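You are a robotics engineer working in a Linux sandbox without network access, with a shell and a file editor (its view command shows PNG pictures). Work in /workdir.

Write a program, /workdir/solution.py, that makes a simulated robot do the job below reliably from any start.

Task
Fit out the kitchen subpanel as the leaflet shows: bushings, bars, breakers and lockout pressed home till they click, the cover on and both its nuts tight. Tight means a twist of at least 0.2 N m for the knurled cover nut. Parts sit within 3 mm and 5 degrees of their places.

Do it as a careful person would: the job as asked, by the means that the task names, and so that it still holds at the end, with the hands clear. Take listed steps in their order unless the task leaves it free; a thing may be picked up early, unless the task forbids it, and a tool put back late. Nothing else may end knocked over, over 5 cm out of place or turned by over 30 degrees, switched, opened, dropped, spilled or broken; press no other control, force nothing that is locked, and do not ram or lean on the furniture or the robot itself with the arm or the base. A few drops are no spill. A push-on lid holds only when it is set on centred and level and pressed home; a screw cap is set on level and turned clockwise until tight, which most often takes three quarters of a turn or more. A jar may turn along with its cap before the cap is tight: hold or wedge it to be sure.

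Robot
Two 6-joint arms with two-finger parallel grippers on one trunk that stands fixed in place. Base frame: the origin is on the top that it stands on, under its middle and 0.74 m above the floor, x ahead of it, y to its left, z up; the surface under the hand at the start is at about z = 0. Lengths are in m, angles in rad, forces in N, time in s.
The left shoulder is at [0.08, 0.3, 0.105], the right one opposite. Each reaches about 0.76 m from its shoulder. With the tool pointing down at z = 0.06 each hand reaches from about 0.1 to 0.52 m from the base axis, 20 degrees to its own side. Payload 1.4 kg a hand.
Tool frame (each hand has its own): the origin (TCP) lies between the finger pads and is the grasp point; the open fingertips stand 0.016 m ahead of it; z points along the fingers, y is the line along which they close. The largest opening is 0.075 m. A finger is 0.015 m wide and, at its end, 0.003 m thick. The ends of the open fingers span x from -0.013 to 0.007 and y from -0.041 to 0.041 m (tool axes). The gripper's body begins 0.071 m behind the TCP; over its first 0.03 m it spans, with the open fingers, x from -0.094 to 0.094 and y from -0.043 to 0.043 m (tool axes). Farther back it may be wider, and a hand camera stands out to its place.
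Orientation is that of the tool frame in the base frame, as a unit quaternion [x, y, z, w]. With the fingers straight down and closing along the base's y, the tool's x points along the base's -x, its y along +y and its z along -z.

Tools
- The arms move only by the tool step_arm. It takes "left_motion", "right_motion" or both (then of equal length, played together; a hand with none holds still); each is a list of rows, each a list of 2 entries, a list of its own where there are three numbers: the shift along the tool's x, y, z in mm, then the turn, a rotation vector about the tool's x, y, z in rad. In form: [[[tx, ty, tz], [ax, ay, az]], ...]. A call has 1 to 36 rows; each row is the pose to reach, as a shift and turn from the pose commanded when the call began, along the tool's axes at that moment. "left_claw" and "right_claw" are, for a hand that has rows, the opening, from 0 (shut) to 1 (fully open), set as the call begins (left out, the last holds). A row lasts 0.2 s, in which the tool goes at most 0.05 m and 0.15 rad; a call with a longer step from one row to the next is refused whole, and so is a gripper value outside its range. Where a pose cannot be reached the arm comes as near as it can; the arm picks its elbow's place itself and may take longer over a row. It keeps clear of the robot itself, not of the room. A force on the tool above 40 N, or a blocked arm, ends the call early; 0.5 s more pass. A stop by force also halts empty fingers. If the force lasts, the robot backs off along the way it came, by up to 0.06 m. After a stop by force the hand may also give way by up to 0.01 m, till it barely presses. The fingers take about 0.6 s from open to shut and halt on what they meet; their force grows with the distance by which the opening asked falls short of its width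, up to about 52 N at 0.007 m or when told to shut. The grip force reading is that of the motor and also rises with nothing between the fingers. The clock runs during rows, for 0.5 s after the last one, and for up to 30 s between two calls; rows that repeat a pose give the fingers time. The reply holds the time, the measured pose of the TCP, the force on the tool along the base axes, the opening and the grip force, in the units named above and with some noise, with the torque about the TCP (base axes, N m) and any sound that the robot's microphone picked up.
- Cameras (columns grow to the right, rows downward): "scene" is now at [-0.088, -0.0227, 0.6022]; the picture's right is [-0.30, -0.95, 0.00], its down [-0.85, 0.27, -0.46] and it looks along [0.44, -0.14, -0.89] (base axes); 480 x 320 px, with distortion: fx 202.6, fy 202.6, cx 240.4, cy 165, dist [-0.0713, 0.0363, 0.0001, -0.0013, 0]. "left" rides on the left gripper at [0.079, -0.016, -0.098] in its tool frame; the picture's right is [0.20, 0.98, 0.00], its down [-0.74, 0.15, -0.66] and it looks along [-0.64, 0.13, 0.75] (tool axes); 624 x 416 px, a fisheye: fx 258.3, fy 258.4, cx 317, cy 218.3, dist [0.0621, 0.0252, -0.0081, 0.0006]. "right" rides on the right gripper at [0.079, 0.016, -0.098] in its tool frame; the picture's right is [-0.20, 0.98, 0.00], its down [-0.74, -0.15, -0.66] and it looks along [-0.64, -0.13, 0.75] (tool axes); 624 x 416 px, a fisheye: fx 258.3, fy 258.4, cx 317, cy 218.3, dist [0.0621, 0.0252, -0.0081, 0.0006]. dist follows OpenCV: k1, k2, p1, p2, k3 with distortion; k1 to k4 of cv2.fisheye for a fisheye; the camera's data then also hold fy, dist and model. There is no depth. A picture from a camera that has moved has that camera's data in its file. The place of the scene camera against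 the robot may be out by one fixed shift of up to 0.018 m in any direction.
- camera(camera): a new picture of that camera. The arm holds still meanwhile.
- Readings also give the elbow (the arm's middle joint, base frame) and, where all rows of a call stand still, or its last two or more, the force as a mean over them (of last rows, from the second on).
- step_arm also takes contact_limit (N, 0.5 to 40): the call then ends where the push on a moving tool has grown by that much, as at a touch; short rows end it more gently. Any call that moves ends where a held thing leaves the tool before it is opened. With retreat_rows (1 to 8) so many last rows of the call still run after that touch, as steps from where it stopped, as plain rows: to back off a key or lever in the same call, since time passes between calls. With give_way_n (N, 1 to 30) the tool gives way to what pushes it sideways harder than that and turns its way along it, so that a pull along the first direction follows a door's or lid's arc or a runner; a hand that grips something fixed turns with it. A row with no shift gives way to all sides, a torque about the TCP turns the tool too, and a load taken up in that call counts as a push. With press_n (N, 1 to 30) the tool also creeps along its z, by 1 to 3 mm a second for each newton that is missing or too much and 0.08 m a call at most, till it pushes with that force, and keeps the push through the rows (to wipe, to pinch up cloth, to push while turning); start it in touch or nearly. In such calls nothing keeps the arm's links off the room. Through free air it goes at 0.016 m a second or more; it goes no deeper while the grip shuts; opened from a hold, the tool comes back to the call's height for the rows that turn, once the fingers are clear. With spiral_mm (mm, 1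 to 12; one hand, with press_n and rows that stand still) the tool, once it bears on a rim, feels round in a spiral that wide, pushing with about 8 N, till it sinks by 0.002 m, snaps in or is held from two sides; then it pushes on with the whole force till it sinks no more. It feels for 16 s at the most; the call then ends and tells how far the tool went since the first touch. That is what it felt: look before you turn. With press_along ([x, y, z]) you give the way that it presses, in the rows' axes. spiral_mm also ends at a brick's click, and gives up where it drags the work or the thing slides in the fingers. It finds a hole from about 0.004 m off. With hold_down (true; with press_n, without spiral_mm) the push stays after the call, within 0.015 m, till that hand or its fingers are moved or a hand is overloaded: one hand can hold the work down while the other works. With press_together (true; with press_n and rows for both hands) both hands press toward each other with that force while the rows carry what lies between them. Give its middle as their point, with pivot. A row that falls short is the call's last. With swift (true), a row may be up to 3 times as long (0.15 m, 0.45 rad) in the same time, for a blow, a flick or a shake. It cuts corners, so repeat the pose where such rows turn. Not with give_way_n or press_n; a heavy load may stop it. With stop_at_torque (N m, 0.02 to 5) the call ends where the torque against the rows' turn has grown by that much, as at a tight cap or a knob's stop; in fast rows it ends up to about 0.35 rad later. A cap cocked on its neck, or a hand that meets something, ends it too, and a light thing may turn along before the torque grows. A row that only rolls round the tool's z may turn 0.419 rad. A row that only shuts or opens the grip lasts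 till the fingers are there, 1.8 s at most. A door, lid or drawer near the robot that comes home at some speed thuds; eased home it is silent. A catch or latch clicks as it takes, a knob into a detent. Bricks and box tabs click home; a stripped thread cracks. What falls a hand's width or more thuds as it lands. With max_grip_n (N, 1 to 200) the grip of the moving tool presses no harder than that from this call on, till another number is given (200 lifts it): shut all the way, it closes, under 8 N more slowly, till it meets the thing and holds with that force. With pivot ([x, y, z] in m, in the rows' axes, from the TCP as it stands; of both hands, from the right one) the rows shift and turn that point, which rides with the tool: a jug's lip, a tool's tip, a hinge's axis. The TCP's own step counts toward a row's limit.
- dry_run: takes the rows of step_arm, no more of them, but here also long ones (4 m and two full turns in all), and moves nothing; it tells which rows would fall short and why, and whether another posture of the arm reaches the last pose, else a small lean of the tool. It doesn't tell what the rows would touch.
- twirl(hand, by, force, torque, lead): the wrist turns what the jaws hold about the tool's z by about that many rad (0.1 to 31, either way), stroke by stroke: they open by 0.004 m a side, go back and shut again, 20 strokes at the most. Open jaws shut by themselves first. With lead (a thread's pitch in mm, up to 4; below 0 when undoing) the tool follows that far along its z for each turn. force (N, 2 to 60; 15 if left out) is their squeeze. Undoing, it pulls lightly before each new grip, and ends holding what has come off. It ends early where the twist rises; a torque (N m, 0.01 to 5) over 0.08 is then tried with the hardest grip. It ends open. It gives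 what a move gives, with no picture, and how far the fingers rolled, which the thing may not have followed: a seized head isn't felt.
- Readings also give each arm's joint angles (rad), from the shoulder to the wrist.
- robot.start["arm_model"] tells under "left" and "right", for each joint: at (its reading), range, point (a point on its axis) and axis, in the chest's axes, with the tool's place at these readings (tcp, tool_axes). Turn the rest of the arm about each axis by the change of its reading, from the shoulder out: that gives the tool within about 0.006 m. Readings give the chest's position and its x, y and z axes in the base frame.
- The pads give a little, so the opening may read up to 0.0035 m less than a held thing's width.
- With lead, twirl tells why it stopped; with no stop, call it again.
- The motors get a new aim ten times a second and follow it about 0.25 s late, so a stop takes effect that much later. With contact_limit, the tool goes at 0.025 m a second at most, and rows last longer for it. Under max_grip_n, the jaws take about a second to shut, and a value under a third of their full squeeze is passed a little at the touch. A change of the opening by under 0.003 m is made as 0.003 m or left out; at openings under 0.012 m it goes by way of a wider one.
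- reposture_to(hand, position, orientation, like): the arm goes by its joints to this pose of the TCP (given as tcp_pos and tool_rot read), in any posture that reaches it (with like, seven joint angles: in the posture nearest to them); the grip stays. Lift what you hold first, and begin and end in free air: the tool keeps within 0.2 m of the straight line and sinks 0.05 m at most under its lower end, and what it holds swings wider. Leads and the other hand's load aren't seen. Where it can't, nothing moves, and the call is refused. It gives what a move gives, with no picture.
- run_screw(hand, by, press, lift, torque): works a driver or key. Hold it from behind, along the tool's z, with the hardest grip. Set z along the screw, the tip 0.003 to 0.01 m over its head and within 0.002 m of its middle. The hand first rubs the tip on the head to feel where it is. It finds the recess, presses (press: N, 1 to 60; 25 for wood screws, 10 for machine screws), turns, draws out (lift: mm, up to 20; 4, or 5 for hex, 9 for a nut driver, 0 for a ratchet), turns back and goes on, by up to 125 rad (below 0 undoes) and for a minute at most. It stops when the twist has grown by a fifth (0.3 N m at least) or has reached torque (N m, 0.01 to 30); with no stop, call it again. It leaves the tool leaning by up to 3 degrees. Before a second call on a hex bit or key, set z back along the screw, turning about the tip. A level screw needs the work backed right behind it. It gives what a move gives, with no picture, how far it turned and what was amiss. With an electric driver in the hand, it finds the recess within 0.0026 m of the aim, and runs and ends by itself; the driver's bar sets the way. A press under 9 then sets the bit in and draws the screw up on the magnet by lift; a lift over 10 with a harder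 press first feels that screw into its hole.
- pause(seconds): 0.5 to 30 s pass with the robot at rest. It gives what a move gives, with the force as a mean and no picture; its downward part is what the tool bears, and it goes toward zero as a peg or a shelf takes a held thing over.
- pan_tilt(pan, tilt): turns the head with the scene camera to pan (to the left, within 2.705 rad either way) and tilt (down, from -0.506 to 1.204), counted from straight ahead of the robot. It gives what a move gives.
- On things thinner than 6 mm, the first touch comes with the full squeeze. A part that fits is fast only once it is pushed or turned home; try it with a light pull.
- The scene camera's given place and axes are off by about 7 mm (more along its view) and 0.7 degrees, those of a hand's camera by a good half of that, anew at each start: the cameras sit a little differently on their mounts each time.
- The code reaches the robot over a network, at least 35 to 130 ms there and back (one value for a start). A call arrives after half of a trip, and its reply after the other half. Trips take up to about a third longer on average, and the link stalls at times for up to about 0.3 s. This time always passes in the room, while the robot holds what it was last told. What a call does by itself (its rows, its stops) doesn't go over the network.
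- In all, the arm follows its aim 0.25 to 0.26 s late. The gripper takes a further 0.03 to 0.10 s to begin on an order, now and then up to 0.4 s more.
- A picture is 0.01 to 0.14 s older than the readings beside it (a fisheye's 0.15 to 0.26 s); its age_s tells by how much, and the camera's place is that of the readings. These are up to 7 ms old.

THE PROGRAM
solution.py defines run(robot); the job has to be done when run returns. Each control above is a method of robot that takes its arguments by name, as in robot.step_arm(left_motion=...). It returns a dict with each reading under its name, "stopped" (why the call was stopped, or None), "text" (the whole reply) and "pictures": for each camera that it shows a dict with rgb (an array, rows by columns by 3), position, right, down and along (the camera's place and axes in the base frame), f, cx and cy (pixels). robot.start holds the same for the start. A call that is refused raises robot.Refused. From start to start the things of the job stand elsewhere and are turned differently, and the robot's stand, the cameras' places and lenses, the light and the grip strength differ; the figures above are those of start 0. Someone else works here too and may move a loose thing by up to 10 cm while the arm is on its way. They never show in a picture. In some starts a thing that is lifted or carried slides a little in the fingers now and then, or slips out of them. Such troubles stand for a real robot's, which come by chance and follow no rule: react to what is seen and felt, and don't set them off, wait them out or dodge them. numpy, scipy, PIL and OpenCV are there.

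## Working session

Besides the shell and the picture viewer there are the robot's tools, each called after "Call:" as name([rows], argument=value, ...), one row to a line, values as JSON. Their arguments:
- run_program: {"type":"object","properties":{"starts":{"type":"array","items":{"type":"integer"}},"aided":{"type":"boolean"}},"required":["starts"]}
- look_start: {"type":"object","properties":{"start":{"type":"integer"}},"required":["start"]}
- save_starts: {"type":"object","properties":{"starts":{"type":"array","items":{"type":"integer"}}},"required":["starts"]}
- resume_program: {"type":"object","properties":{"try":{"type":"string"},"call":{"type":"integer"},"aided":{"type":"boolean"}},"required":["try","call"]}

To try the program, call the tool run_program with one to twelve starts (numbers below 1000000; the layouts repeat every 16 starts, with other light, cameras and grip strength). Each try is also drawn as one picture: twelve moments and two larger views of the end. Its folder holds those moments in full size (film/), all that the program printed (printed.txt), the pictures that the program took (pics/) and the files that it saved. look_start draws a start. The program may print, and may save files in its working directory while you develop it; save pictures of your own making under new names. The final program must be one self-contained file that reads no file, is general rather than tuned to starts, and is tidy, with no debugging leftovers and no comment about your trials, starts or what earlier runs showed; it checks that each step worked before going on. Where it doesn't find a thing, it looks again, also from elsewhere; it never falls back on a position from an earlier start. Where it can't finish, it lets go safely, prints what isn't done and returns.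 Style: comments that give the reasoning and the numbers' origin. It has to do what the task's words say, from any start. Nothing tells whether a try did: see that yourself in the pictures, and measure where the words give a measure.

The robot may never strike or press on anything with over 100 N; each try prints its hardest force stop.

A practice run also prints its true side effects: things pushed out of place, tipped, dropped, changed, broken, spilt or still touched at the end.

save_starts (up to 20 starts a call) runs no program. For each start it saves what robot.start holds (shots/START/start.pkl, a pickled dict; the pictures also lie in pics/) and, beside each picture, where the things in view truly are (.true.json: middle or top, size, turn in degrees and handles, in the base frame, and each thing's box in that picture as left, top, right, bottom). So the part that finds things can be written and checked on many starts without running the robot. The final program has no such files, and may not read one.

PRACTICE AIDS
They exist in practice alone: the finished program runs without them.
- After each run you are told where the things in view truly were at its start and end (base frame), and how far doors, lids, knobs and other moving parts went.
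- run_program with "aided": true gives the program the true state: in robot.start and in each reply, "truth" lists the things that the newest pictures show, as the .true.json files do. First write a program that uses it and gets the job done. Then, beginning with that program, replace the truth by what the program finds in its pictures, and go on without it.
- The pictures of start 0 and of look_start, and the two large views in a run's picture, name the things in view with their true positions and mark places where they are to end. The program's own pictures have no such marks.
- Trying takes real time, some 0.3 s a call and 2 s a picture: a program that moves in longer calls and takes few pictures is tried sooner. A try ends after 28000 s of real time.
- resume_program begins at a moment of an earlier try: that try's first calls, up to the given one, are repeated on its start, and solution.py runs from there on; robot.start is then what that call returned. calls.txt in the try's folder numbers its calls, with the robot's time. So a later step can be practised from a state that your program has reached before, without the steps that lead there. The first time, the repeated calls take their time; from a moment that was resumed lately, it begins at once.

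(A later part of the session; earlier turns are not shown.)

```bash
cd /workdir; cat src/a_geom.py src/b_shapes.py
```

```text
import copy
import itertools
import math
import re
from collections import namedtuple

import cv2
import numpy as np
from scipy.ndimage import map_coordinates
from scipy.optimize import least_squares
from scipy.spatial.transform import Rotation

MM = 1e-3
DEG = np.pi / 180
UP = np.array([0.0, 0.0, 1.0])


# ----------------------------------------------------------------------------
# Poses: 4 x 4 matrices.  A "twist" is a shift and a rotation vector.
# ----------------------------------------------------------------------------

def rot(v):
    return cv2.Rodrigues(np.asarray(v, float).reshape(3, 1))[0]


def rotvec(R):
    return Rotation.from_matrix(R).as_rotvec()


def pose(p=(0, 0, 0), R=None):
    T = np.eye(4)
    T[:3, 3] = p
    if R is not None:
        T[:3, :3] = R
    return T


def flat(x, y, yaw=0.0, z=0.0):
    """The pose of a thing that stands upright."""
    return pose((x, y, z), rot(UP * yaw))


def inv(T):
    return pose(-T[:3, :3].T @ T[:3, 3], T[:3, :3].T)


def apply(T, X):
    return np.asarray(X, float) @ T[:3, :3].T + T[:3, 3]


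def moved(T, twist):
    """T shifted and turned along and about its own axes."""
    return T @ pose(twist[:3], rot(twist[3:]))


def twist_to(A, B):
    """The twist that moves A to B."""
    D = inv(A) @ B
    return np.r_[D[:3, 3], rotvec(D[:3, :3])]


def shifted(T, d):
    """T shifted along the outer frame's axes."""
    return pose(T[:3, 3] + d, T[:3, :3])


def raised(T, h):
    return shifted(T, UP * h)


def blend(A, B, f):
    return moved(A, f * twist_to(A, B))


def yaw_of(T):
    return np.arctan2(T[1, 0] - T[0, 1], T[0, 0] + T[1, 1])


def tilt_of(T):
    return np.arccos(np.clip(T[2, 2], -1, 1))


def wrap(a, period=2 * np.pi):
    return (a + period / 2) % period - period / 2


def unit(v):
    return v / (np.linalg.norm(v, axis=-1, keepdims=True) + 1e-12)


def norm(v):
    return float(np.linalg.norm(v))


def hand_down(yaw, lean=(0.0, 0.0)):
    """The tool's axes: fingers down, the camera looking toward `yaw`, then the
    fingertips swung by the angle |lean| toward the level direction `lean`."""
    return rot((lean[1], -lean[0], 0)) @ rot(UP * yaw) @ np.diag([-1.0, 1.0, -1.0])


def facing(T):
    """The yaw toward which the camera of a tool at T looks."""
    return yaw_of(T @ pose(R=hand_down(0)))


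class Lens:
    """Between a camera's own axes (right, down, along) and its pixels."""

    def __init__(self, pic):
        self.f = np.array([pic["f"], pic.get("fy", pic["f"])], float)
        self.c = np.array([pic["cx"], pic["cy"]], float)
        self.k = np.array(pic["dist"], float)
        self.fisheye = pic["model"] == "fisheye"
        self.size = pic["rgb"].shape[1::-1]

    def _stretch(self, t):
        k, t2 = self.k, t * t
        return 1 + t2 * (k[0] + t2 * (k[1] + t2 * (k[2] + t2 * k[3])))

    def _distort(self, xy):
        k, x, y = self.k, xy[..., 0], xy[..., 1]
        r2 = x * x + y * y
        g = 1 + r2 * (k[0] + r2 * (k[1] + r2 * k[4]))
        return np.stack([x * g + 2 * k[2] * x * y + k[3] * (r2 + 2 * x * x),
                         y * g + 2 * k[3] * x * y + k[2] * (r2 + 2 * y * y)], -1)

    def pixel(self, X):
        if not self.fisheye:
            return self._distort(X[..., :2] / np.maximum(X[..., 2:], 1e-3)) * self.f + self.c
        r = np.hypot(X[..., 0], X[..., 1]) + 1e-12
        t = np.arctan2(r, X[..., 2])
        return X[..., :2] * (t * self._stretch(t) / r)[..., None] * self.f + self.c

    def ray(self, uv):
        d = (np.asarray(uv, float) - self.c) / self.f
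        if not self.fisheye:
            xy = d
            for _ in range(12):
                xy = xy + d - self._distort(xy)
            return unit(np.concatenate([xy, np.ones_like(xy[..., :1])], -1))
        r = np.hypot(d[..., 0], d[..., 1]) + 1e-12
        t = r
        for _ in range(8):
            t = r / self._stretch(t)
        return np.concatenate([d * (np.sin(t) / r)[..., None], np.cos(t)[..., None]], -1)

    def slope(self, X):
        """d pixel / d X, n x 2 x 3."""
        uv = self.pixel(X)
        return np.stack([(self.pixel(X + 1e-6 * e) - uv) / 1e-6 for e in np.eye(3)], -1)


def camera_place(pic):
    u, _, vt = np.linalg.svd(np.array([pic["right"], pic["down"], pic["along"]], float).T)
    return pose(pic["position"], u @ vt)


# ----------------------------------------------------------------------------
# The things as blocks and upright discs.  Sizes are in mm, measured from many
# hand-camera pictures of the parts.  Each thing's origin is the middle of its
# foot, and its axes are those of the box once it is fitted: x to the back,
# y to the left.
# ----------------------------------------------------------------------------

# How the hand cameras show an upward face of each material (sRGB).
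COLOURS = dict(wood=(135, 115, 88), grey=(70, 68, 63), rim=(116, 111, 101), lid=(135, 132, 124), black=(44, 41, 38),
               white=(163, 154, 140), steel=(115, 110, 100), mirror=(115, 110, 100), hole=(23, 19, 13), copper=(103, 56, 32),
               green=(44, 96, 50), yellow=(170, 132, 27), blue=(49, 74, 128), orange=(170, 82, 37),
               bore=(53, 23, 10), red=(161, 51, 43), brass=(126, 87, 30), paper=(191, 181, 164),
               card=(107, 100, 87), label=(205, 173, 40))
# The light comes from above: upright faces are this much darker, in logs, but for those that the bench lights up.
SHADE, LIT_SIDES = 0.4, dict(white=0.12, green=0.12, rim=0.0)


def tint(rgb):
    """Log brightness and two log colour ratios; a shadow changes only the first."""
    r, g, b = np.moveaxis(np.log(np.asarray(rgb, np.float32) + 12), -1, 0)
    return np.stack([(r + g + b) / 3, 1.5 * (r - g), 1.2 * ((r + g) / 2 - b)], -1)


Solid = namedtuple("Solid", "round colour lo hi sharp")  # sharp: its edges show well enough to fit


def block(colour, x, y, z, sharp=True):
    """x, y and z are ranges; one number h stands for -h to h."""
    lo, hi = np.array([sorted(r) if np.ndim(r) else (-r, r) for r in (x, y, z)], float).T * MM
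    return Solid(False, colour, lo, hi, sharp)


def disc(colour, x, y, r, z, sharp=True):
    return block(colour, (x - r, x + r), (y - r, y + r), z, sharp)._replace(round=True)


def frame(colour, x, y, wall, z, sharp=True):
    """Four walls inside the ranges x and y."""
    return [block(colour, (x[0], x[0] + wall), y, z, sharp), block(colour, (x[1] - wall, x[1]), y, z, sharp),
            block(colour, x, (y[0], y[0] + wall), z, sharp), block(colour, x, (y[1] - wall, y[1]), z, sharp)]


class Shape:
    """Solids, with points along their edges to look for in a picture.
    With `slant`, the whole leans back by that much x for each z."""

    def __init__(self, solids, spacing=2.5 * MM, slant=0.0):
        self.solids = solids
        self.lean, self.unlean = (np.eye(3) + np.outer(UP, (s, 0, 0)) for s in (slant, -slant))
        self.round, self.shiny = np.array([s.round for s in solids]), np.array([s.colour == "mirror" for s in solids])
        self.lo, self.hi = np.array([s.lo for s in solids]), np.array([s.hi for s in solids])
        self.tint = tint([COLOURS[s.colour] for s in solids])
        self.shade = np.outer([LIT_SIDES.get(s.colour, SHADE) for s in solids], (1, 0, 0))
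        lo, hi = (self.lo @ self.lean).min(0), (self.hi @ self.lean).max(0)
        self.middle, self.half, self.radius = (lo + hi) / 2, (hi - lo) / 2, norm(hi - lo) / 2
        # Points along one straight edge err alike, so each of a long edge's counts less.
        rows = [(P, D, np.full(len(P), k), np.full(len(P), 0.6 if s.round else min(1, 2 / len(P) ** 0.5)), faces)
                for k, s in enumerate(solids) for P, D, faces in self._edges_of(s, spacing)]
        P, D, K, weight, faces = (np.concatenate(column) for column in zip(*rows))
        sharp = np.array([s.sharp for s in solids])[K]
        self.points = P @ self.lean
        self.fixed_edges = (self.points[sharp], unit(D @ self.lean)[sharp], K[sharp], weight[sharp])
        self.faces = faces[sharp] @ self.unlean.T

    @staticmethod
    def _edges_of(s, spacing):
        """Each edge's points, directions, and the normals of the two faces that meet in it."""
        size, middle = s.hi - s.lo, (s.lo + s.hi) / 2
        printed = size[2] < 0.5 * MM
        if s.round:
            a = np.linspace(0, 2 * np.pi, max(16, int(4 * size[0] / spacing)), endpoint=False)
            out, along = np.c_[np.cos(a), np.sin(a), 0 * a], np.c_[-np.sin(a), np.cos(a), 0 * a]
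            for end in (1,) if printed else (-1, 1):
                yield middle + (out + end * UP) * size / 2, along, np.stack([out, 0 * out + end * UP], 1)
            return
        for axis in range(3):
            length, along = size[axis] - 2 * MM, np.eye(3)[axis]  # corners are blurred: keep 1 mm from them
            n = int(length / spacing * (1.7 if length < 13 * MM else 1))
            for signs in itertools.product((-1, 1), (1,) if printed else (-1, 1)) if n > 0 else ():
                corner, steps = np.insert(signs, axis, 0), ((np.arange(n) + 0.5) / n - 0.5) * length
                yield (middle + corner * size / 2 + np.outer(steps, along), np.tile(along, (n, 1)),
                       np.tile(np.delete(np.diag(corner), axis, 0), (n, 1, 1)))

    def edges(self, eye):
        """Points, their directions, solids and weights on the edges that face the eye, the discs' outlines included."""
        front = np.einsum("nfk,nk->nf", self.faces, eye - self.fixed_edges[0]).max(1) > 0
        parts = [[column[front] for column in self.fixed_edges]]
        for k, s in enumerate(self.solids):
            if s.round and s.sharp and s.hi[2] - s.lo[2] > 4 * MM:
                middle, r = (s.lo + s.hi)[:2] / 2, (s.hi[0] - s.lo[0]) / 2
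                v = eye[:2] - middle
                z = s.lo[2] + (s.hi[2] - s.lo[2]) * np.array([0.2, 0.4, 0.6, 0.8])
                for a in np.arctan2(v[1], v[0]) + np.array([-1, 1]) * np.arccos(r / max(r, norm(v))):
                    xy = middle + r * np.array([np.cos(a), np.sin(a)])
                    parts.append((np.c_[np.tile(xy, (4, 1)), z], np.tile(UP, (4, 1)), np.full(4, k), np.ones(4)))
        return [np.concatenate(column) for column in zip(*parts)]

    def cast(self, eye, rays):
        """Where rays first hit: the distance, the solid and the axis of the face."""
        eye, rays = eye @ self.unlean, rays @ self.unlean + 1e-12
        best, solid, face = np.full(len(rays), np.inf), np.zeros(len(rays), int), np.zeros(len(rays), int)
        per = np.ascontiguousarray(1 / rays.T)
        level = (rays[:, :2] ** 2).sum(1)
        for k, s in enumerate(self.solids):
            a, b = (s.lo - eye)[:, None] * per, (s.hi - eye)[:, None] * per
            near, far = np.minimum(a, b), np.maximum(a, b)
            if s.round:
                c, r = ((s.lo + s.hi) / 2 - eye)[:2], (s.hi[0] - s.lo[0]) / 2
                ahead = rays[:, :2] @ c
                square = ahead ** 2 - level * (c @ c - r * r)
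                root = np.sqrt(np.maximum(square, 0))
                near[:2], far[:2] = np.where(square > 0, (ahead - root) / level, np.inf), (ahead + root) / level
            t = near.max(0)
            hit = (t < far.min(0)) & (t > 0) & (t < best)
            best[hit], solid[hit], face[hit] = t[hit], k, near[:, hit].argmax(0)
        return best, solid, face

    def distance(self, points):
        """From each point to the nearest solid; below zero inside one."""
        out = np.abs((points @ self.unlean)[:, None] - (self.lo + self.hi) / 2)
        over = out - (self.hi - self.lo) / 2
        if self.round.any():
            rim = np.hypot(out[:, self.round, 0], out[:, self.round, 1]) - (self.hi - self.lo)[self.round, 0] / 2
            over[:, self.round, 0], over[:, self.round, 1] = rim, -1.0
        over[..., 0] /= norm(self.lean[2])
        return (np.linalg.norm(np.maximum(over, 0), axis=2) + np.minimum(over.max(2), 0)).min(1)


FLOOR, RIM, STUD_TOP = 16.0, 62.0, 76.0
HOLES = [(-68.0, y) for y in (90.0, 30.0, -30.0, -90.0)]
HOLDERS = dict(neutral=(-30.0, 52.0), ground=(-30.0, -52.0))
STUDS = [(-30.0, 119.0), (-30.0, -119.0)]
RAIL_X, RAIL_FLOOR, PITCH = 45.0, 19.5, 28.0


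def box_solids():
    solids = [block("grey", 98, 133, (14, FLOOR), sharp=False)] + frame("rim", (-100, 100), (-135, 135), 3, (13, RIM))
    solids += frame("grey", (-97, 97), (-132, 132), 0.05, (FLOOR, RIM - 0.05), sharp=False)  # the walls are dark inside
    solids += [block("wood", x, 159, (0, 12), sharp=False) for x in ((-46, -17), (57, 86))]
    solids += [disc("hole", x, y, 11.1, (FLOOR, FLOOR + 0.05)) for x, y in HOLES]
    for colour, (x, y) in zip(("white", "green"), HOLDERS.values()):
        solids += frame(colour, (x - 11.2, x + 11.2), (y - 44.2, y + 44.2), 4, (FLOOR, 25))
        solids += [block(colour, (x - 10, x + 10), (y - 43, y + 43), (FLOOR, 17), sharp=False)]
    for x, y in STUDS:
        solids += [disc("grey", x, y, 6.6, (FLOOR, RIM)), disc("white", x, y, 3, (RIM, STUD_TOP))]
    solids += [block("black", (2, 88), 112, (FLOOR, RAIL_FLOOR), sharp=False),
               block("black", (2, 6), 116.5, (FLOOR, 31)), block("black", (84, 88), 116.5, (FLOOR, 31), sharp=False),
               block("copper", (47, 69.4), 106.4, (RAIL_FLOOR, RAIL_FLOOR + 0.3))]
    solids += [block("black", (3, 87), (k * PITCH - 1, k * PITCH + 1), (FLOOR, 27)) for k in (-4, -3, -2, -1, 0, 1, 2, 4)]
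    return solids


def breaker_solids(body, top, half, handle, screws):
    return [block(body, 37.8, half, (0, 40)), block(top, 23, half, (40, 56)),
            block("black", (-14.1, -5.8), handle, (56, 67))] + [disc("steel", -30.5, y, 4.3, (40, 40.4)) for y in screws]


def bar_solids(colour):
    return [block(colour, 7, 40, (0, 12.8)), block("mirror", 5.2, 37.8, (12.8, 21.6))]


SHAPES = {kind: Shape(solids) for kind, solids in dict(
    bushing=[disc("orange", 0, 0, 9.7, (0, 10.5)), disc("orange", 0, 0, 15, (10.5, 21.3)),
             disc("bore", 0, 0, 7.7, (21.3, 21.35), sharp=False)],
    neutral=bar_solids("white"), ground=bar_solids("green"),
    main=breaker_solids("black", "black", 26.3, 19.5, (-14, 14)),
    yellow=breaker_solids("black", "yellow", 12.4, 5.7, (0,)),
    blue=breaker_solids("black", "blue", 12.4, 5.7, (0,)),
    white=breaker_solids("white", "white", 12.4, 5.7, (0,)),
    cover=[block("lid", (-105, 20), 140, (0, 3)), block("lid", (69.4, 105), 140, (0, 3)),
           block("lid", (20, 69.4), (112.4, 140), (0, 3)), block("lid", (20, 69.4), (-140, -112.4), (0, 3)),
           block("black", (-19.7, -6.5), 34.3, (3, 30)), block("label", (-81.7, -53.9), 40, (3, 3.1)),
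           block("white", (73.7, 83.2), 110, (3, 3.1))] + [disc("hole", x, y, 3.8, (3, 3.05)) for x, y in STUDS],
    nut=[disc("brass", 0, 0, 12.5, (0, 13.7)), disc("bore", 0, 0, 3.3, (13.7, 13.75))],
    lockout=[block("red", 8, 23.4, (0, 20))]).items()}
SHAPES["box"] = Shape(box_solids(), 4 * MM)
# The leaflet stands on a plate, its origin in the middle of its lower edge, with a prop behind it.
SHAPES["leaflet"] = Shape([block("paper", (0, 3), 210, (0, 259)), block("card", (3, 190), 210, (0, 2)),
                           block("card", (3, 90), 160, (2, 130), sharp=False)], 8 * MM, slant=0.52)
# The robot's own feet: the head's mast, and each arm's plate and pedestal.
SHAPES["mast"] = Shape([disc("grey", -30, 0, 55, (0, 600), sharp=False)])
SHAPES["pedestal"] = Shape([block("black", 32, 102, (0, 5), sharp=False), disc("black", 0, 0, 48, (0, 150), sharp=False)])
# The room that a parked arm takes, from its base along its swing.
SHAPES["parked arm"] = Shape([block("black", (-60, 300), 65, (120, 480), sharp=False)])
```

```bash
cd /workdir; cat src/d_body.py src/e_arm.py
```

```text
# ----------------------------------------------------------------------------
# The robot's body: where an arm is for given joint angles, and what room it needs.
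# ----------------------------------------------------------------------------

class Chain:
    """One arm's kinematics in closed form.  The six angles are: swing about the base, rise of the
    upper arm, bend of the elbow, bend of the wrist, sideways lean and roll of the tool."""

    def __init__(self, model, chest):
        used = [0, 1, 3, 4, 5, 6]  # the model's third joint is fixed
        point, axis = np.array(model["point"])[used] + chest, np.array(model["axis"])[used]
        tool = pose(np.array(model["tcp"]) + chest, Rotation.from_matrix(np.array(model["tool_axes"]).T).as_matrix())
        wrist = point[5] + axis[5] * (axis[5] @ (point[4] - point[5]))  # where the last two axes meet
        self.base, self.wrist = point[0] * (1, 1, 0), apply(inv(tool), wrist)
        out = unit((wrist - self.base) * (1, 1, 0))
        in_plane = np.c_[(np.vstack([point[1:4], wrist]) - self.base) @ out, np.r_[point[1:4, 2], wrist[2]]]
        self.shoulder, self.links = in_plane[0], np.linalg.norm(np.diff(in_plane, axis=0), axis=1)
        rising = np.cross(out, UP)
        sense = np.sign((axis * [UP, rising, rising, rising, out, -tool[:3, 2]]).sum(1))
        ends = self.solve(tool) + (sense * (np.array(model["range"])[used].T - np.array(model["at"])[used]))
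        self.low, self.high = ends.min(0), ends.max(0)

    def solve(self, T):
        """The angles for a tool pose.  Beyond reach the elbow's angle passes its limit."""
        x, y, z = T[:3, :3] @ self.wrist + T[:3, 3] - self.base
        swing = math.atan2(y, x)
        M = rot(-swing * UP) @ T[:3, :3] * (-1, 1, -1)
        lean, side, roll = math.atan2(-M[0, 2], M[2, 2]), -math.asin(np.clip(M[1, 2], -1, 1)), math.atan2(M[1, 0], M[1, 1])
        a, b, c = self.links
        r, h = math.hypot(x, y) - c * math.sin(lean) - self.shoulder[0], z + c * math.cos(lean) - self.shoulder[1]
        cosine = (r * r + h * h - a * a - b * b) / (2 * a * b)
        elbow = -math.acos(max(cosine, -1)) if cosine < 1 else cosine - 1
        rise = math.atan2(h, r) - math.atan2(b * math.sin(elbow), a + b * math.cos(elbow))
        return np.array([swing, rise, elbow, lean - rise - elbow, side, roll])

    def bones(self, q):
        """The shoulder, elbow, wrist joint and wrist centre."""
        slopes = np.cumsum(q[1:4]) - (0, 0, np.pi / 2)
        r = self.shoulder[0] + np.cumsum(np.r_[0, self.links * np.cos(slopes)])
        z = self.shoulder[1] + np.cumsum(np.r_[0, self.links * np.sin(slopes)])
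        return self.base + np.c_[r * math.cos(q[0]), r * math.sin(q[0]), z]

    def tool(self, q):
        R = rot(UP * q[0]) @ rot((0, -q[1:4].sum(), 0)) @ rot((q[4], 0, 0)) @ hand_down(q[5])
        return pose(self.bones(q)[3] - R @ self.wrist, R)

    def slack(self, q):
        """How far the nearest joint is from its limit.  A nearly straight elbow counts as a limit too."""
        return min((q - self.low).min(), (self.high - q).min(), -0.3 - q[2])

    def spheres(self, q):
        """The forearm and the wrist motor, which sticks out ahead: rows of centre and radius."""
        _, elbow, joint, wrist = self.bones(q)
        lean = q[1:4].sum()
        ahead = np.array([math.cos(q[0]) * math.cos(lean), math.sin(q[0]) * math.cos(lean), math.sin(lean)])
        centres = np.vstack([np.linspace(elbow, joint, 7), wrist + np.outer((0, 0.035, 0.07), ahead)])
        return np.c_[centres, np.full(len(centres), 0.043)]


FULL_OPENING = 0.075
TIP = 16 * MM  # the fingertips stand this far ahead of the TCP

# A finger's cross-sections in tool axes (mm), measured from its outline in the hand cameras:
# z, back edge x, front edge x, and its inner and outer face counted outward from the pad.
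FINGER = np.array([(15.3, -4.8, 7, 0, 2.3), (-11.0, -27.3, 7, 0, 7.1), (-50.3, -64.4, 7, 3.2, 23.4),
                   (-71.0, -85.0, 7, 3.2, 30.0)]) * MM


def finger_piece(k, spacing):
    """Points on the skin of the left-hand finger, shut, between two of its cross-sections."""
    points = []
    for z, back, front, inner, outer in np.linspace(FINGER[k], FINGER[k + 1], 2 + int((FINGER[k, 0] - FINGER[k + 1, 0]) / spacing)):
        xs, ys = np.linspace(back, front, 2 + int((front - back) / spacing)), np.linspace(inner, outer, 2 + int((outer - inner) / spacing))
        points += [(x, y, z) for x in xs for y in ys if x in (xs[0], xs[-1]) or y in (ys[0], ys[-1])]
    return np.array(points)


FINGER_PIECES = [finger_piece(0, 4 * MM), finger_piece(1, 6 * MM), finger_piece(2, 12 * MM)]
# The slide that carries the fingers, from the figures given for the gripper's body.
SLIDE = np.array(list(itertools.product(np.linspace(-0.085, 0, 6), np.linspace(-0.06, 0.06, 7), [-0.083])))


def finger_points(opening):
    return [(piece + (0, opening / 2, 0)) * (1, side, 1) for side in (-1, 1) for piece in FINGER_PIECES]


def finger_outline(opening):
    """Points and directions round the fingers' ends, as their own camera sees them."""
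    z, back, front, inner, outer = FINGER[:3].T
    loop = np.vstack([np.c_[front, outer, z][::-1], [(front[0], 0, z[0])], np.c_[back, inner, z]])
    points, directions = [], []
    for side in (-1, 1):
        corners = (loop + (0, opening / 2, 0)) * (1, side, 1)
        for a, b, n, part in zip(corners, corners[1:], (20, 14, 1, 5, 14, 10), (1, 1, 1, 1, 1, 0.6)):
            points.append(a + np.outer((np.arange(n) + 0.5) / n * part, b - a))
            directions.append(np.tile(side * unit(b - a), (n, 1)))
    return np.vstack(points), np.vstack(directions)


def hand_spheres(opening, camera):
    """The hand in tool axes as rows of centre and radius: fingers, slide, motor, camera and its stick."""
    groups = [(np.vstack(finger_points(opening)), 0.0), (SLIDE, 0.013),
              (np.array([(-0.044, 0, z) for z in (-0.11, -0.14)]), 0.04),
              (camera[None, :3, 3] - 0.008 * camera[:3, 2], 0.021),
              (np.linspace(camera[:3, 3] - 0.03 * camera[:3, 2], (-0.03, 0, -0.13), 5), 0.012)]
    return np.vstack([np.c_[centres, np.full(len(centres), r)] for centres, r in groups])


def placed(T, spheres):
    return np.c_[apply(T, spheres[:, :3]), spheres[:, 3]]


def clearance(spheres, things, enough=0.03):
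    """The least distance from the spheres to the things, up to `enough`."""
    least = enough
    for thing in things:
        local = apply(inv(thing.T), spheres[:, :3])
        near = (np.abs(local - thing.shape.middle) - thing.shape.half).max(1) - spheres[:, 3] < least
        if near.any():
            least = min(least, (thing.shape.distance(local[near]) - spheres[near, 3]).min())
    return least


class Calibration:
    """What lies between an arm's readings and where it truly is.  It is fitted to sightings of the
    box, which is screwed to the bench, and of the arm's own fingers."""

    # Sigmas before any sighting.  The cameras' are those given; the joints' cover the stated 2 to 6 degrees.
    SPREAD = np.r_[np.full(6, 2.5 * DEG),         # each joint's offset
                   np.full(4, 1.5 * DEG),         # four joints' sag under the arm's weight
                   spread_of(20, 1, 1, 1)[:3],    # the base's shift against where the box is taken to be
                   spread_of(5, 5, 0.4, 0.4)]     # the camera's shift and turn on its mount
    UNEXPLAINED = spread_of(0.5, 0.5, 0.15, 0.15)  # what this model leaves over in one sighting

    def __init__(self, chain, camera):
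        self.chain, self.given_camera = chain, camera
        self.values = np.zeros(len(self.SPREAD))
        self.sightings, self.fingers = [], None

    def _error(self, q, values):
        rise, slope, lean = np.cumsum(q[1:4])
        levers = (0, math.cos(rise) + math.cos(slope) - 1, math.cos(slope) + math.sin(lean) / 2 - 1,
                  math.sin(lean) * math.cos(q[4]), math.sin(q[4]) * math.cos(lean), 0)
        return values[:6] + np.r_[0, values[6:10], 0] * levers

    def tool(self, q, values=None):
        """Where the tool is when the joints read q."""
        values = self.values if values is None else values
        return shifted(self.chain.tool(q + self._error(q, values)), values[10:13])

    def solve(self, T):
        """What the joints read when the tool is at T."""
        true = self.chain.solve(shifted(T, -self.values[10:13]))
        return true - self._error(true - self._error(true, self.values), self.values)

    def camera(self, values=None):
        """The camera in tool axes."""
        return moved(self.given_camera, (self.values if values is None else values)[13:])

    def note_box(self, q, view, fit):
        """Keeps one sighting: the box as the camera saw it with the joints at q."""
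        seen = inv(view.place) @ fit.T
        self.sightings.append((q, seen, self._weight(seen, fit.information, self.UNEXPLAINED)))

    def note_fingers(self, view, fit):
        seen = inv(view.place) @ fit.T
        self.fingers = (seen, self._weight(seen, fit.information, self.UNEXPLAINED / 3))

    @staticmethod
    def _weight(seen, information, noise):
        """Turns a twist at the camera into errors of unit size."""
        R, p = seen[:3, :3], seen[:3, 3]
        to_camera = np.block([[R, np.cross(p, R.T).T], [np.zeros((3, 3)), R]])
        covariance = to_camera @ np.linalg.inv(information + np.eye(6)) @ to_camera.T + np.diag(noise ** 2)
        return np.linalg.inv(np.linalg.cholesky(covariance))

    def refit(self, box):
        def errors(values):
            camera = self.camera(values)
            rows = [w @ twist_to(self.tool(q, values) @ camera, box @ inv(seen)) for q, seen, w in self.sightings[-40:]]
            rows = [row / (1 + row @ row / 20) ** 0.25 for row in rows]  # a bad sighting must not pull hard
            if self.fingers:
                rows.append(self.fingers[1] @ twist_to(camera, inv(self.fingers[0])))
            return np.concatenate(rows + [values / self.SPREAD])

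        self.values = least_squares(errors, self.values, x_scale=self.SPREAD, method="lm", ftol=1e-3).x


# ----------------------------------------------------------------------------
# Moving an arm.  All poses here are true poses; the calibration turns them into readings.
# ----------------------------------------------------------------------------

class Trouble(Exception):
    """A step didn't go as planned.  The job looks again and retries."""


def ramp(rows):
    """Fractions of a way that would take `rows` rows at full speed, begun and ended gently."""
    for n in itertools.count(1):
        steps = np.minimum(np.minimum(np.arange(n), np.arange(n)[::-1]) + 0.7, 2.5) / 2.5
        if steps.sum() >= rows:
            return np.cumsum(steps) / steps.sum()


class Arm:
    ROW_SHIFT, ROW_TURN = 0.04, 0.13  # a little under what one row may do
    STIFFNESS = 3500.0                # N/m, as measured by pressing on the bench

    def __init__(self, robot, side):
        self.robot, self.side, start = robot, side, robot.start
        self.chain = Chain(start["arm_model"][side], np.array(start["chest position"]))
        self.snapped = False  # whether the part at work was last heard to snap home, not to pop out
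        self.take(start)
        self.aim = self.reading  # the pose last commanded, from which rows are counted
        self.calibration = Calibration(self.chain, inv(self.reading) @ camera_place(start["pictures"][side]))
        self.bias = np.zeros(6)  # added to the joints' aims against their friction
        self.held = self.grasp = None  # the thing in the fingers, in tool axes, and how it was taken
        self.as_gripped = None         # its pose and its edges at the moment of the grip
        self.aim_guessed = False

    def take(self, reply):
        turn = Rotation.from_quat(reply[self.side + "_tool_rot"]).as_matrix()
        self.reading = pose(reply[self.side + "_tcp_pos"], turn)
        self.q = self.chain.solve(self.reading)
        self.opening, self.force = reply[self.side + "_width"], np.array(reply[self.side + "_force"])
        self.reply = reply
        self.listen(reply)

    def listen(self, reply):
        for sound in re.findall("snap|click|pop", " ".join(re.findall("^heard.*", reply.get("text", ""), re.M))):
            self.snapped = sound != "pop"

    @property
    def T(self):
        return self.calibration.tool(self.q)

    def solve(self, T):
        return self.calibration.solve(T)

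    def slack(self, T):
        return self.chain.slack(self.solve(T))

    def look(self):
        reply = self.robot.camera(camera=self.side)
        self.listen(reply)
        if "heard" in reply["text"]: dev_print("  note camera", reply["text"])  #DEV
        pic = reply["pictures"][self.side]
        view = self.view_of(pic)
        dev_picture(self, pic, view)  #DEV
        return view

    def view_of(self, pic, q=None):
        """The picture as taken from here, or as it would be with the joints at q and the fingers open."""
        T, opening = (self.T, self.opening) if q is None else (self.calibration.tool(q), FULL_OPENING)
        view = View(pic, T @ self.calibration.camera())
        for points in finger_points(opening) + [np.vstack([SLIDE + (0.01, 0, 0.018), SLIDE - (0, 0, 0.04)])]:
            view.hide(apply(T, points))
        return view

    def find_fingers(self, view):
        """Measures how the camera sits by the dark outline of the empty fingers."""
        P, D = finger_outline(self.opening)
        view = copy.copy(view)
        view.place = self.calibration.given_camera

        def outline(T):
            normals = view.normals(apply(T, P), D @ T[:3, :3].T)[1]
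            return P, normals, np.tile((0.7, 0.0, 0.0), (len(P), 1)), np.ones(len(P))

        fits = [view.adjust(pose(np.array(shift) * MM), spread_of(6, 6, 0.4, 0.4), outline, (16, 10, 6, 4, 2, 2))
                for shift in ((0, 0, 0), (5, 0, 0), (-5, 0, 0), (0, 5, 0), (0, -5, 0))]
        return view, max(fits, key=lambda fit: fit.share)

    def play(self, joints, opening=None, **options):
        """Runs through rows of joint angles.  Returns why it was stopped, or None."""
        if any(self.chain.slack(q) < 0 for q in joints):
            raise Trouble("the way is out of reach")
        poses, most = [self.aim], np.array([0.048, 0.145]) * (3 if options.get("swift") else 1)
        for T in map(self.chain.tool, joints):  # a step that is too long for one row is cut up
            last = poses[-1]
            n = math.ceil(max(1, *np.linalg.norm(twist_to(last, T).reshape(2, 3), axis=1) / most))
            poses += [blend(last, T, (k + 1) / n) for k in range(n)]
        for first in range(1, len(poses), 36):
            twists = [twist_to(self.aim, T) for T in poses[first:first + 36]]
            arguments = {self.side + "_motion": [[list(t[:3] / MM), list(t[3:])] for t in twists], **options}
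            if opening is not None:
                arguments[self.side + "_claw"] = float(np.clip(opening / FULL_OPENING, 0, 1))
            try:
                self.take(self.robot.step_arm(**arguments))
            except self.robot.Refused as why:
                raise Trouble(f"a move was refused: {why}")
            self.aim = poses[first + len(twists) - 1]
            dev_move(self, arguments)  #DEV
            if self.reply["stopped"] or "out of reach" in self.reply["text"]:
                self.aim, self.bias, self.aim_guessed = self.reading, np.zeros(6), False
                return self.reply["stopped"] or "out of reach"
        return None

    def rows_through(self, waypoints, pace=1.0):
        """Rows from the present aim through joint angles, slowing at each."""
        rows, a = [], self.chain.solve(self.aim)
        for b in waypoints:
            poses = [self.chain.tool(q) for q in np.linspace(a, b, 7)]
            steps = np.array([twist_to(A, B) for A, B in zip(poses, poses[1:])]) * 6
            shift, turn = np.linalg.norm(steps[:, :3], axis=1).max(), np.linalg.norm(steps[:, 3:], axis=1).max()
            rows += [a + f * (b - a) for f in ramp(max(shift / self.ROW_SHIFT / pace, turn / self.ROW_TURN))]
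            a = b
        return rows

    def rows_to(self, T, pace=0.4):
        """Rows along the straight line to a pose."""
        start = self.calibration.tool(self.chain.solve(self.aim) - self.bias)
        way = twist_to(start, T)
        rows = max(norm(way[:3]) / self.ROW_SHIFT / pace, norm(way[3:]) / self.ROW_TURN)
        return [self.solve(blend(start, T, f)) + self.bias for f in ramp(rows)]

    def free_move(self, rows, opening=None, rest=1):
        """A move that should touch nothing."""
        stopped = self.play(rows + rows[-1:] * rest, opening)
        if stopped:
            raise Trouble(f"the {self.side} arm was stopped: {stopped}")
        if np.abs(self.chain.solve(self.aim) - self.q).max() > 0.025:  # more than friction leaves
            self.aim = self.reading
        elif self.aim_guessed:
            self.aim = pose(self.reading[:3, 3], self.aim[:3, :3])
        self.aim_guessed = False

    def follow(self, waypoints, opening=None, pace=1.0):
        self.bias = np.zeros(6)
        self.free_move(self.rows_through(waypoints, pace), opening)

    def line(self, T, opening=None, pace=0.4, rest=1):
        self.free_move(self.rows_to(T, pace), opening, rest)

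    def settle(self, T, point=(0, 0, 0), within=0.7 * MM):
        """Friction leaves the joints a few mrad short, so their aims are nudged until the given
        point of the tool stands where it should.  Height matters less than place."""
        for _ in range(4):
            off = (apply(T, point) - apply(self.T, point)) * (1, 1, 0.6)
            if norm(off) < within and norm(twist_to(self.T, T)[3:]) < 0.7 * DEG:
                break
            self.bias = np.clip(self.bias + 0.8 * (self.solve(T) - self.q), -0.02, 0.02)
            self.line(T, rest=0)

    def still(self, seconds):
        return [self.chain.solve(self.aim)] * round(seconds / 0.2)

    def grip(self, opening, seconds=1.0, **options):
        """Opens or shuts the fingers where the hand stands."""
        return self.play(self.still(seconds), opening, **options)

    def press(self, force, rows, down=-UP, **options):
        """Plays the rows while the tool creeps along `down` till it pushes with that force."""
        along = self.chain.tool(rows[0])[:3, :3].T @ down
        if not self.play(rows, press_n=force, press_along=list(along), **options):
            # The creep stays in the commanded pose, by an amount that isn't told.
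            sunk = (self.reading[:3, 3] - self.aim[:3, 3]) @ down + max(0, -self.force @ down) / self.STIFFNESS
            self.aim, self.aim_guessed = shifted(self.aim, down * sunk), True

    def nudge(self, shift, **options):
        """Moves the aim, and with it the push if the tool is against something."""
        return self.play([self.chain.solve(shifted(self.aim, shift * f)) for f in (0.4, 0.8, 1, 1)], **options)

    def relax(self, down):
        """Takes all strain off a hand that bears on something, so that it doesn't spring aside when it
        lets go: a stop at a touch makes the measured pose the commanded one."""
        self.press(3, self.still(1.2), down)
        self.nudge(3 * MM * down, contact_limit=1)

    def spheres(self, q, hand):
        """The whole arm at the joint angles q, given the hand's spheres in tool axes."""
        return np.vstack([placed(self.calibration.tool(q), hand), self.chain.spheres(q)])

    def hand(self, opening=None, held=None):
        """The hand's spheres, with those of a thing in it."""
        hand = hand_spheres(self.opening if opening is None else opening, self.calibration.camera())
        if held is None:
            return hand
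        points = apply(held.T, held.shape.points[::2])
        return np.vstack([hand, np.c_[points, np.zeros(len(points))]])
```

```bash
cd /workdir; cat src/f_route.py src/g_grasp.py src/h_world.py
```

```text
# ----------------------------------------------------------------------------
# Ways through the air.
# ----------------------------------------------------------------------------

SLACK = 0.06         # planned postures keep this far from the joints' limits, for calibration to use up
CRUISE = 90 * MM     # above the studs and every loose part, wherever someone may have put it
MARGIN = 10 * MM     # kept from everything on the way
TIPS = UP * TIP      # between the fingertips, in tool axes


def lowest(spheres):
    return (spheres[:, 2] - spheres[:, 3]).min()


def lifted(arm, q, hand, height):
    """Joint angles with all of the hand above `height`: straight up while the wrist allows it,
    then by the shoulder, which lets the tool lean outward."""
    for _ in range(80):
        missing = height - lowest(placed(arm.calibration.tool(q), hand))
        if missing < 0.5 * MM:
            break
        up = arm.solve(raised(arm.calibration.tool(q), min(missing, 0.01)))
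        q = up if arm.chain.slack(up) > min(2 * SLACK, arm.chain.slack(q)) else q + (0, 0.02, 0, 0, 0, 0)
    return q


def tucked(arm, q):
    """The hand drawn in toward the arm's base, with the same swing and roll."""
    out = np.array([math.cos(q[0]), math.sin(q[0])])
    inward = arm.chain.solve(pose(np.r_[arm.chain.base[:2] + 0.2 * out, 0.16], hand_down(q[0])))
    return np.r_[q[0], inward[1:5], q[5]]


def room(arm, q, hand, things, enough=0.03):
    """How far the arm stays from the things and the bench."""
    spheres = arm.spheres(q, hand)
    return min(clearance(spheres, things, enough), lowest(spheres))


def route(arm, goal, things, hand=None):
    """Waypoints to the joint angles `goal`, as low and direct as is clear, or None."""
    hand, start = arm.hand(held=arm.held) if hand is None else hand, arm.q
    ends = [(arm.calibration.tool(q)[:3, 3], room(arm, q, hand, things) - 1.5 * MM) for q in (start, goal)]

    def clear(a, b):
        travel = np.abs(b - a) @ (0.5, 0.5, 0.4, 0.25, 0.2, 0.13)  # each joint's longest lever
        for q in np.linspace(a, b, 2 + int(travel / 0.015)):
            here = arm.calibration.tool(q)[:3, 3]  # near an end that is itself tight, less room will do
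            needed = min([MARGIN] + [least + 0.1 * norm(here - end) for end, least in ends])
            if arm.chain.slack(q) < 0.01 or room(arm, q, hand, things, needed + MM) < needed:
                return False
        return True

    def ways():
        if norm((ends[0][0] - ends[1][0])[:2]) < 0.03:
            yield [start, goal]
        for height in CRUISE + np.array([0, 0.025, 0.06, 0.11]):
            up, down = lifted(arm, start, hand, height), lifted(arm, goal, hand, height)
            middle = (up + down) / 2
            sags = lowest(placed(arm.calibration.tool(middle), hand)) < height - 0.008
            yield [start, up] + [lifted(arm, middle, hand, height)] * int(sags) + [down, goal]
            inward = [lifted(arm, tucked(arm, q), hand, height) for q in (up, down)]
            for via in (inward[:1], inward[1:], inward):
                yield [start, up] + via + [down, goal]

    for way in ways():
        way = [start] + [b for a, b in zip(way, way[1:]) if np.abs(b - a).max() > 1e-4]
        if all(clear(a, b) for a, b in zip(way, way[1:])):
            return way[1:] or [goal]
    return None


def outward(arm, point):
    """The level direction from the arm's base to a point."""
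    return unit((point - arm.chain.base)[:2])


def vantage(arm, point, yaw, distance, things, lean=0.0, side=0.0):
    """Joint angles from which the hand's camera, facing `yaw`, has the point in the free part
    of its picture, just before the fingertips; None if there are none."""
    camera, out, hand = arm.calibration.camera()[:3, 3], outward(arm, point), arm.hand(held=arm.held)
    sight = camera + distance * unit(np.array([0.03, 0, 0]) - camera)
    for more in np.arange(lean, 1.2, 0.1):
        R = hand_down(yaw, more * out + side * out[::-1] * (-1, 1))
        q = arm.solve(pose(point - R @ sight, R))
        if arm.chain.slack(q) > SLACK and lowest(arm.spheres(q, hand)) > CRUISE - 0.008 \
                and room(arm, q, hand, things) > 0.025:
            return q
    return None


def above(arm, T, height, pivot=TIPS):
    """Joint angles with the tool that much above T.  The wrist can't hold it upright high up or
    far out, so it is leaned outward about `pivot` (tool axes) as far as need be."""
    point = apply(T, pivot) + UP * height
    out = outward(arm, point)
    for lean in np.arange(0, 1, 0.015):
        R = rot(lean * np.array([out[1], -out[0], 0])) @ T[:3, :3]
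        q = arm.solve(pose(point - R @ pivot, R))
        if arm.chain.slack(q) > SLACK / 2:
            return q
    return None


def climb(arm, T, start, end, pivot=TIPS, pace=0.5):
    """Rows that take the pivot straight up or down, from one height above T to another."""
    ends = [above(arm, T, height, pivot) for height in (start, end)]
    if ends[0] is None or ends[1] is None:
        raise Trouble("the way up or down is out of reach")
    rows = max(abs(end - start) / arm.ROW_SHIFT / pace, 2 * abs((ends[1] - ends[0])[1:4].sum()) / arm.ROW_TURN)
    return [above(arm, T, start + f * (end - start), pivot) + arm.bias for f in ramp(rows)]


# ----------------------------------------------------------------------------
# The job, and how each part can be held.
# ----------------------------------------------------------------------------

# A part's place in the box, and the heights above it at which the hand stops to look and correct:
# the last is 4 to 5 mm over the first thing that the part can touch.
Step = namedtuple("Step", "kind seat stops")


def step(kind, x, y, z, *stops):
    return Step(kind, flat(x * MM, y * MM, 0, z * MM), [stop * MM for stop in stops])


# The leaflet's pictures 2 to 9, in their order.  Breakers go from left to right, screws to the front.
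STEPS = [step("bushing", x, y, FLOOR - 10.5, 16) for x, y in HOLES]
STEPS += [step(kind, x, y, 17, 14) for kind, (x, y) in HOLDERS.items()]
STEPS += [step("main", RAIL_X, 3 * PITCH, RAIL_FLOOR, 50, 16)]
STEPS += [step(kind, RAIL_X, (1.5 - k) * PITCH, RAIL_FLOOR, 62, 16)
          for k, kind in enumerate(("yellow", "blue", "white", "yellow", "yellow", "blue"))]
STEPS += [step("cover", 0, 0, RIM, 34, 18)]
STEPS += [step("nut", x, y, RIM + 3, 16) for x, y in STUDS]
STEPS += [step("lockout", RAIL_X - 10, 3 * PITCH, RAIL_FLOOR + 56, 17)]

# Where along the part's x the pads bear and between which heights (mm), its width there, the ways
# the hand may face (degrees against the part), a cost that ranks the grips, how far each open finger
# stands off (mm), and whether the fingertips first come to rest on the part at the lower height.
Grip = namedtuple("Grip", "x low top width yaws cost play rests", defaults=(0.0, 8.0, False))
ACROSS_Y, ACROSS_X, ANY_WAY = (0, 180), (90, -90), range(-180, 180, 15)
# Seated breakers are 3 mm apart, too little for a finger, so they go in by the handle.  The tips then
# rest on the top, which carries the push.
NARROW_BREAKER = [Grip(-9, 56, 67, 11.4, ACROSS_Y, 0, 3.5, True), Grip(0, 44, 56, 46, ACROSS_X, 0.6), Grip(0, 44, 56, 24.8, ACROSS_Y, 0.6)]
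BAR = [Grip(0, 14.3, 21.6, 10.4, ACROSS_X)]
GRIPS = dict(bushing=[Grip(0, 13.5, 21.3, 29, ANY_WAY)], nut=[Grip(0, 4, 13.7, 25, ANY_WAY)],
             neutral=BAR, ground=BAR, yellow=NARROW_BREAKER, blue=NARROW_BREAKER, white=NARROW_BREAKER,
             main=[Grip(0, 44, 56, 52.6, ACROSS_Y), Grip(-9, 56, 67, 39, ACROSS_Y, 0.2, 3.5, True), Grip(0, 44, 56, 46, ACROSS_X, 0.3)],
             cover=[Grip(-13.1, 10, 30, 13.2, ACROSS_X)],
             lockout=[Grip(0, 8, 20, 16, ACROSS_X), Grip(0, 8, 20, 46.8, ACROSS_Y, 0.2)])
# To press a part home from above, the fingertips stand on its top in the same way.
PRESSES = dict(bushing=Grip(0, 21.3, 23, 19, ANY_WAY), main=Grip(4, 56, 58, 30, (0,)), lockout=Grip(0, 20, 22, 22, ACROSS_Y),
               **dict.fromkeys(("neutral", "ground"), Grip(0, 21.6, 23.6, 30, ACROSS_Y)),
               **dict.fromkeys(("yellow", "blue", "white"), Grip(0, 56, 58, 17, ACROSS_Y)))
LOW_PARTS = ("bushing", "nut", "lockout") + BARS
PAD = FINGER_PIECES[0][FINGER_PIECES[0][:, 1] == 0] + (0, 0, TIP - FINGER[0, 0])
RELEASE = 3.0  # mm from each finger to the part after letting go

# hold: the tool in the part's axes once it is gripped; reach: the same while the part still stands.
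Grasp = namedtuple("Grasp", "grip hold reach cost")


def grasp_of(grip, yaw, lean, side):
    """Leaning about the line of closing lasts till the part is set down.  Leaning sideways
    lasts only till the pads shut and turn the part square to them."""
    R = hand_down(0, (lean, 0))
    pad = PAD @ R.T
    pad[:, 2] += grip.low * MM - pad[:, 2].min()
    bearing = pad[pad[:, 2] <= grip.top * MM].mean(0)
    tool = pose((-bearing[0], 0, grip.low * MM - (PAD @ R.T)[:, 2].min()), R)
    middle = pose(UP * bearing[2])
    tipped = raised(middle @ pose(R=rot((side, 0, 0))) @ inv(middle), 0.4 * abs(side) * grip.width * MM)
    facing = flat(grip.x * MM, 0, yaw)
    return Grasp(grip, facing @ tool, facing @ tipped @ tool, grip.cost + abs(lean) + 3 * abs(side))


GRASPS = {kind: sorted((grasp_of(grip, yaw * DEG, lean, side) for grip in grips for yaw in grip.yaws
                        for lean in (0, 0.1, 0.2, 0.3, 0.4, 0.5, 0.6, 0.7, 0.78, -0.15, -0.3, -0.45)
                        for side in ((0,) if grip.yaws is ANY_WAY or grip.rests else (0, 0.1, -0.1, 0.2, -0.2, 0.3, -0.3))),
                       key=lambda grasp: grasp.cost) for kind, grips in GRIPS.items()}


def opening_for(grip, play):
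    return min((grip.width + 2 * play) * MM, FULL_OPENING)


def awkwardness(arm, T, opening, things, spare=0.0, margin=1.0):
    """A cost for having the hand at T and `spare` above it; infinite if it doesn't reach or fit.
    A plan keeps the full margins, so that there is a part of them left when it is carried out."""
    q = arm.solve(T)
    if min(arm.chain.slack(q), arm.slack(raised(T, spare))) < SLACK * max(margin, 0.55):
        return np.inf
    spheres = arm.spheres(q, arm.hand(opening))
    gap = min(clearance(spheres, things, 8 * MM), lowest(spheres[spheres[:, 3] > 0]))
    if gap < 1.5 * MM * margin:
        return np.inf
    sight = np.c_[np.linspace(TIPS, arm.calibration.camera()[:3, 3], 24)[3:], np.full(21, 4 * MM)]
    return 0.5 * (1 - gap / (8 * MM)) + 0.1 * abs(q[5]) + 0.4 * (clearance(placed(T, sight), things, MM) < 0)


def same_places(kind, T):
    """The poses that a part may have at the place T."""
    period = MARKS[kind].period or 15
    return [T @ flat(0, 0, yaw * DEG) for yaw in range(0, 360, period)]


def best_place(arm, kind, hold, grip, places, things, spare, margin=1.0):
    """The handiest of the places for a part held that way: a cost and the place."""
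    return min(((awkwardness(arm, T @ hold, opening_for(grip, RELEASE), things, spare, margin), T) for T in places),
               key=lambda option: option[0])


def best_grasp(arm, part, others, then, under=np.inf):
    """The cheapest grasp of a part, or None.  `then` tells the cost of what is to follow it."""
    best = None
    for grasp in GRASPS[part.kind]:
        if grasp.cost > under:
            break
        T = part.T @ grasp.reach
        cost = grasp.cost + awkwardness(arm, T, opening_for(grasp.grip, grasp.grip.play), others, 6 * MM)
        cost += 0.7 * sum(abs(wrap(facing(T) - yaw)) < 25 * DEG for yaw in part.shunned)
        if cost < under and (cost := cost + then(grasp)) < under:
            best, under = grasp._replace(cost=cost), cost
    return best


# ----------------------------------------------------------------------------
# What is known about the bench.
# ----------------------------------------------------------------------------

NEAR = 0.42  # beyond this distance from a hand's camera a part is too few pixels to trust


def upright(T):
    return flat(T[0, 3], T[1, 3], yaw_of(T), T[2, 3])


class World:
    def __init__(self, arms):
        self.robot_parts = [Thing("mast", np.eye(4))] + [Thing("pedestal", pose(arm.chain.base)) for arm in arms]
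        self.box = self.leaflet = None
        self.fitted, self.loose = [], []  # the steps done, and the parts that stand about

    def fixed(self):
        return [thing for thing in (self.box, self.leaflet) if thing] + self.robot_parts

    def things(self, but=None):
        return self.fixed() + [part for part in self.loose if part is not but]

    def of_kind(self, kind):
        return [part for part in self.loose if part.kind == kind]

    def add_to_box(self, done):
        """From now on the part counts as a piece of the box."""
        self.fitted.append(done)
        solids = [s._replace(lo=s.lo + step.seat[:3, 3], hi=s.hi + step.seat[:3, 3])
                  for step in self.fitted for s in SHAPES[step.kind].solids]
        self.box = Thing("box", self.box.T, Shape(box_solids() + solids, 4 * MM))

    def missing(self, held=()):
        """The kinds of which fewer are known than the job still needs."""
        kinds = [step.kind for step in STEPS if not any(step is done for done in self.fitted)]
        # The gaudy kinds first: once known, they can't be taken for pale or dark ones.
        order = ("yellow", "blue", "bushing", "lockout", "ground", "cover", "white", "main", "neutral", "nut")
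        return [kind for kind in order if len(self.of_kind(kind)) + held.count(kind) < kinds.count(kind)]

    def first_sight_of_box(self, view, turns):
        """The best fit of the box in a view whose camera may be centimetres and degrees off."""
        finder, best = Finder(view), Fit(None, None, 0.0, 0)
        guesses = [g for patch in finder.patches("box", [], 3) for g in finder.poses_at("box", patch, [], turns)]
        mark = pose(np.array(MARKS["box"].middle) * MM)
        for _, T in sorted(guesses, key=lambda guess: -guess[0])[:3]:
            if not view.lens.fisheye:
                fits = [view.fit(Thing("box", T), [], spread_of(15, 2, 0.7, 5), (4, 3, 2, 2))]
            else:
                starts = [T @ mark @ pose(R=rot(np.array(tilt) * DEG)) @ inv(mark)
                          for tilt in ((0, 0, 0), (4, 0, 0), (-4, 0, 0), (0, 4, 0), (0, -4, 0))]
                fits = (view.fit(Thing("box", S), [], spread_of(20, 15, 5, 5), (16, 16, 12, 8, 5, 3, 2, 2)) for S in starts)
            for fit in fits:
                if fit.count > 150 and fit.share > best.share:
                    best = fit
                if best.share > 0.62:
                    return best
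        return best if best.share > 0.5 else None

    def see_box(self, arm, view, held=()):
        """Where the box seems to be in this view, which also goes into the arm's calibration."""
        for reaches in ((8, 5, 3, 2, 2), (20, 14, 10, 6, 4, 2, 2)):
            fit = view.fit(self.box, self.things()[1:] + list(held), spread_of(6, 6, 1.5, 1.5), reaches)
            dev_print("    box", round(fit.share, 2), fit.count, (twist_to(self.box.T, fit.T) * TW).round(1))  #DEV
            if fit.share > 0.5 and fit.count > 100:
                arm.calibration.note_box(arm.q, view, fit)
                return fit.T
        return None

    @staticmethod
    def note(part, finder, others):
        finder.face(part, others)
        part.T, part.seen_in = upright(part.T), finder.view

    def update(self, view, held=()):
        """Refits the loose parts in view, forgets those that are gone and seeks those not known."""
        finder, eye, held = Finder(view), view.place[:3, 3], list(held)
        if self.leaflet:
            fit = view.fit(self.leaflet, self.things()[:1] + self.loose, spread_of(8, 2, 0.3, 2), (8, 5, 3, 2))
            if fit.share > 0.5 and fit.count > 30 and norm(self.leaflet.middle - eye) < NEAR:
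                self.leaflet.T = upright(fit.T)
        for part in sorted(self.loose, key=lambda part: norm(part.middle - eye)):
            distance, others = norm(part.middle - eye), self.things(part) + held
            if distance > NEAR or len(view.outline(part, others)[0]) < FEW + 4:
                continue
            mark, fit = finder.refind(part, others)
            dev_print("    see", part.kind, round(mark, 2), round(fit.share, 2), fit.count, round(distance, 2), (twist_to(part.T, fit.T) * TW).round(1)) if mark < 0.5 else 0  #DEV
            if mark > 0.42:
                part.T = fit.T
                self.note(part, finder, others)
            elif mark < 0.3 and fit.share < 0.55:
                self.loose.remove(part)
        for kind in self.missing([thing.kind for thing in held]):
            for part in finder.search(kind, self.things() + held, NEAR):
                if kind in self.missing([thing.kind for thing in held]):
                    self.note(part, finder, self.things() + held)
                    self.loose.append(part)
                    dev_print("    new", kind, part.T[:3, 3].round(3), round(yaw_of(part.T) / DEG))  #DEV
```

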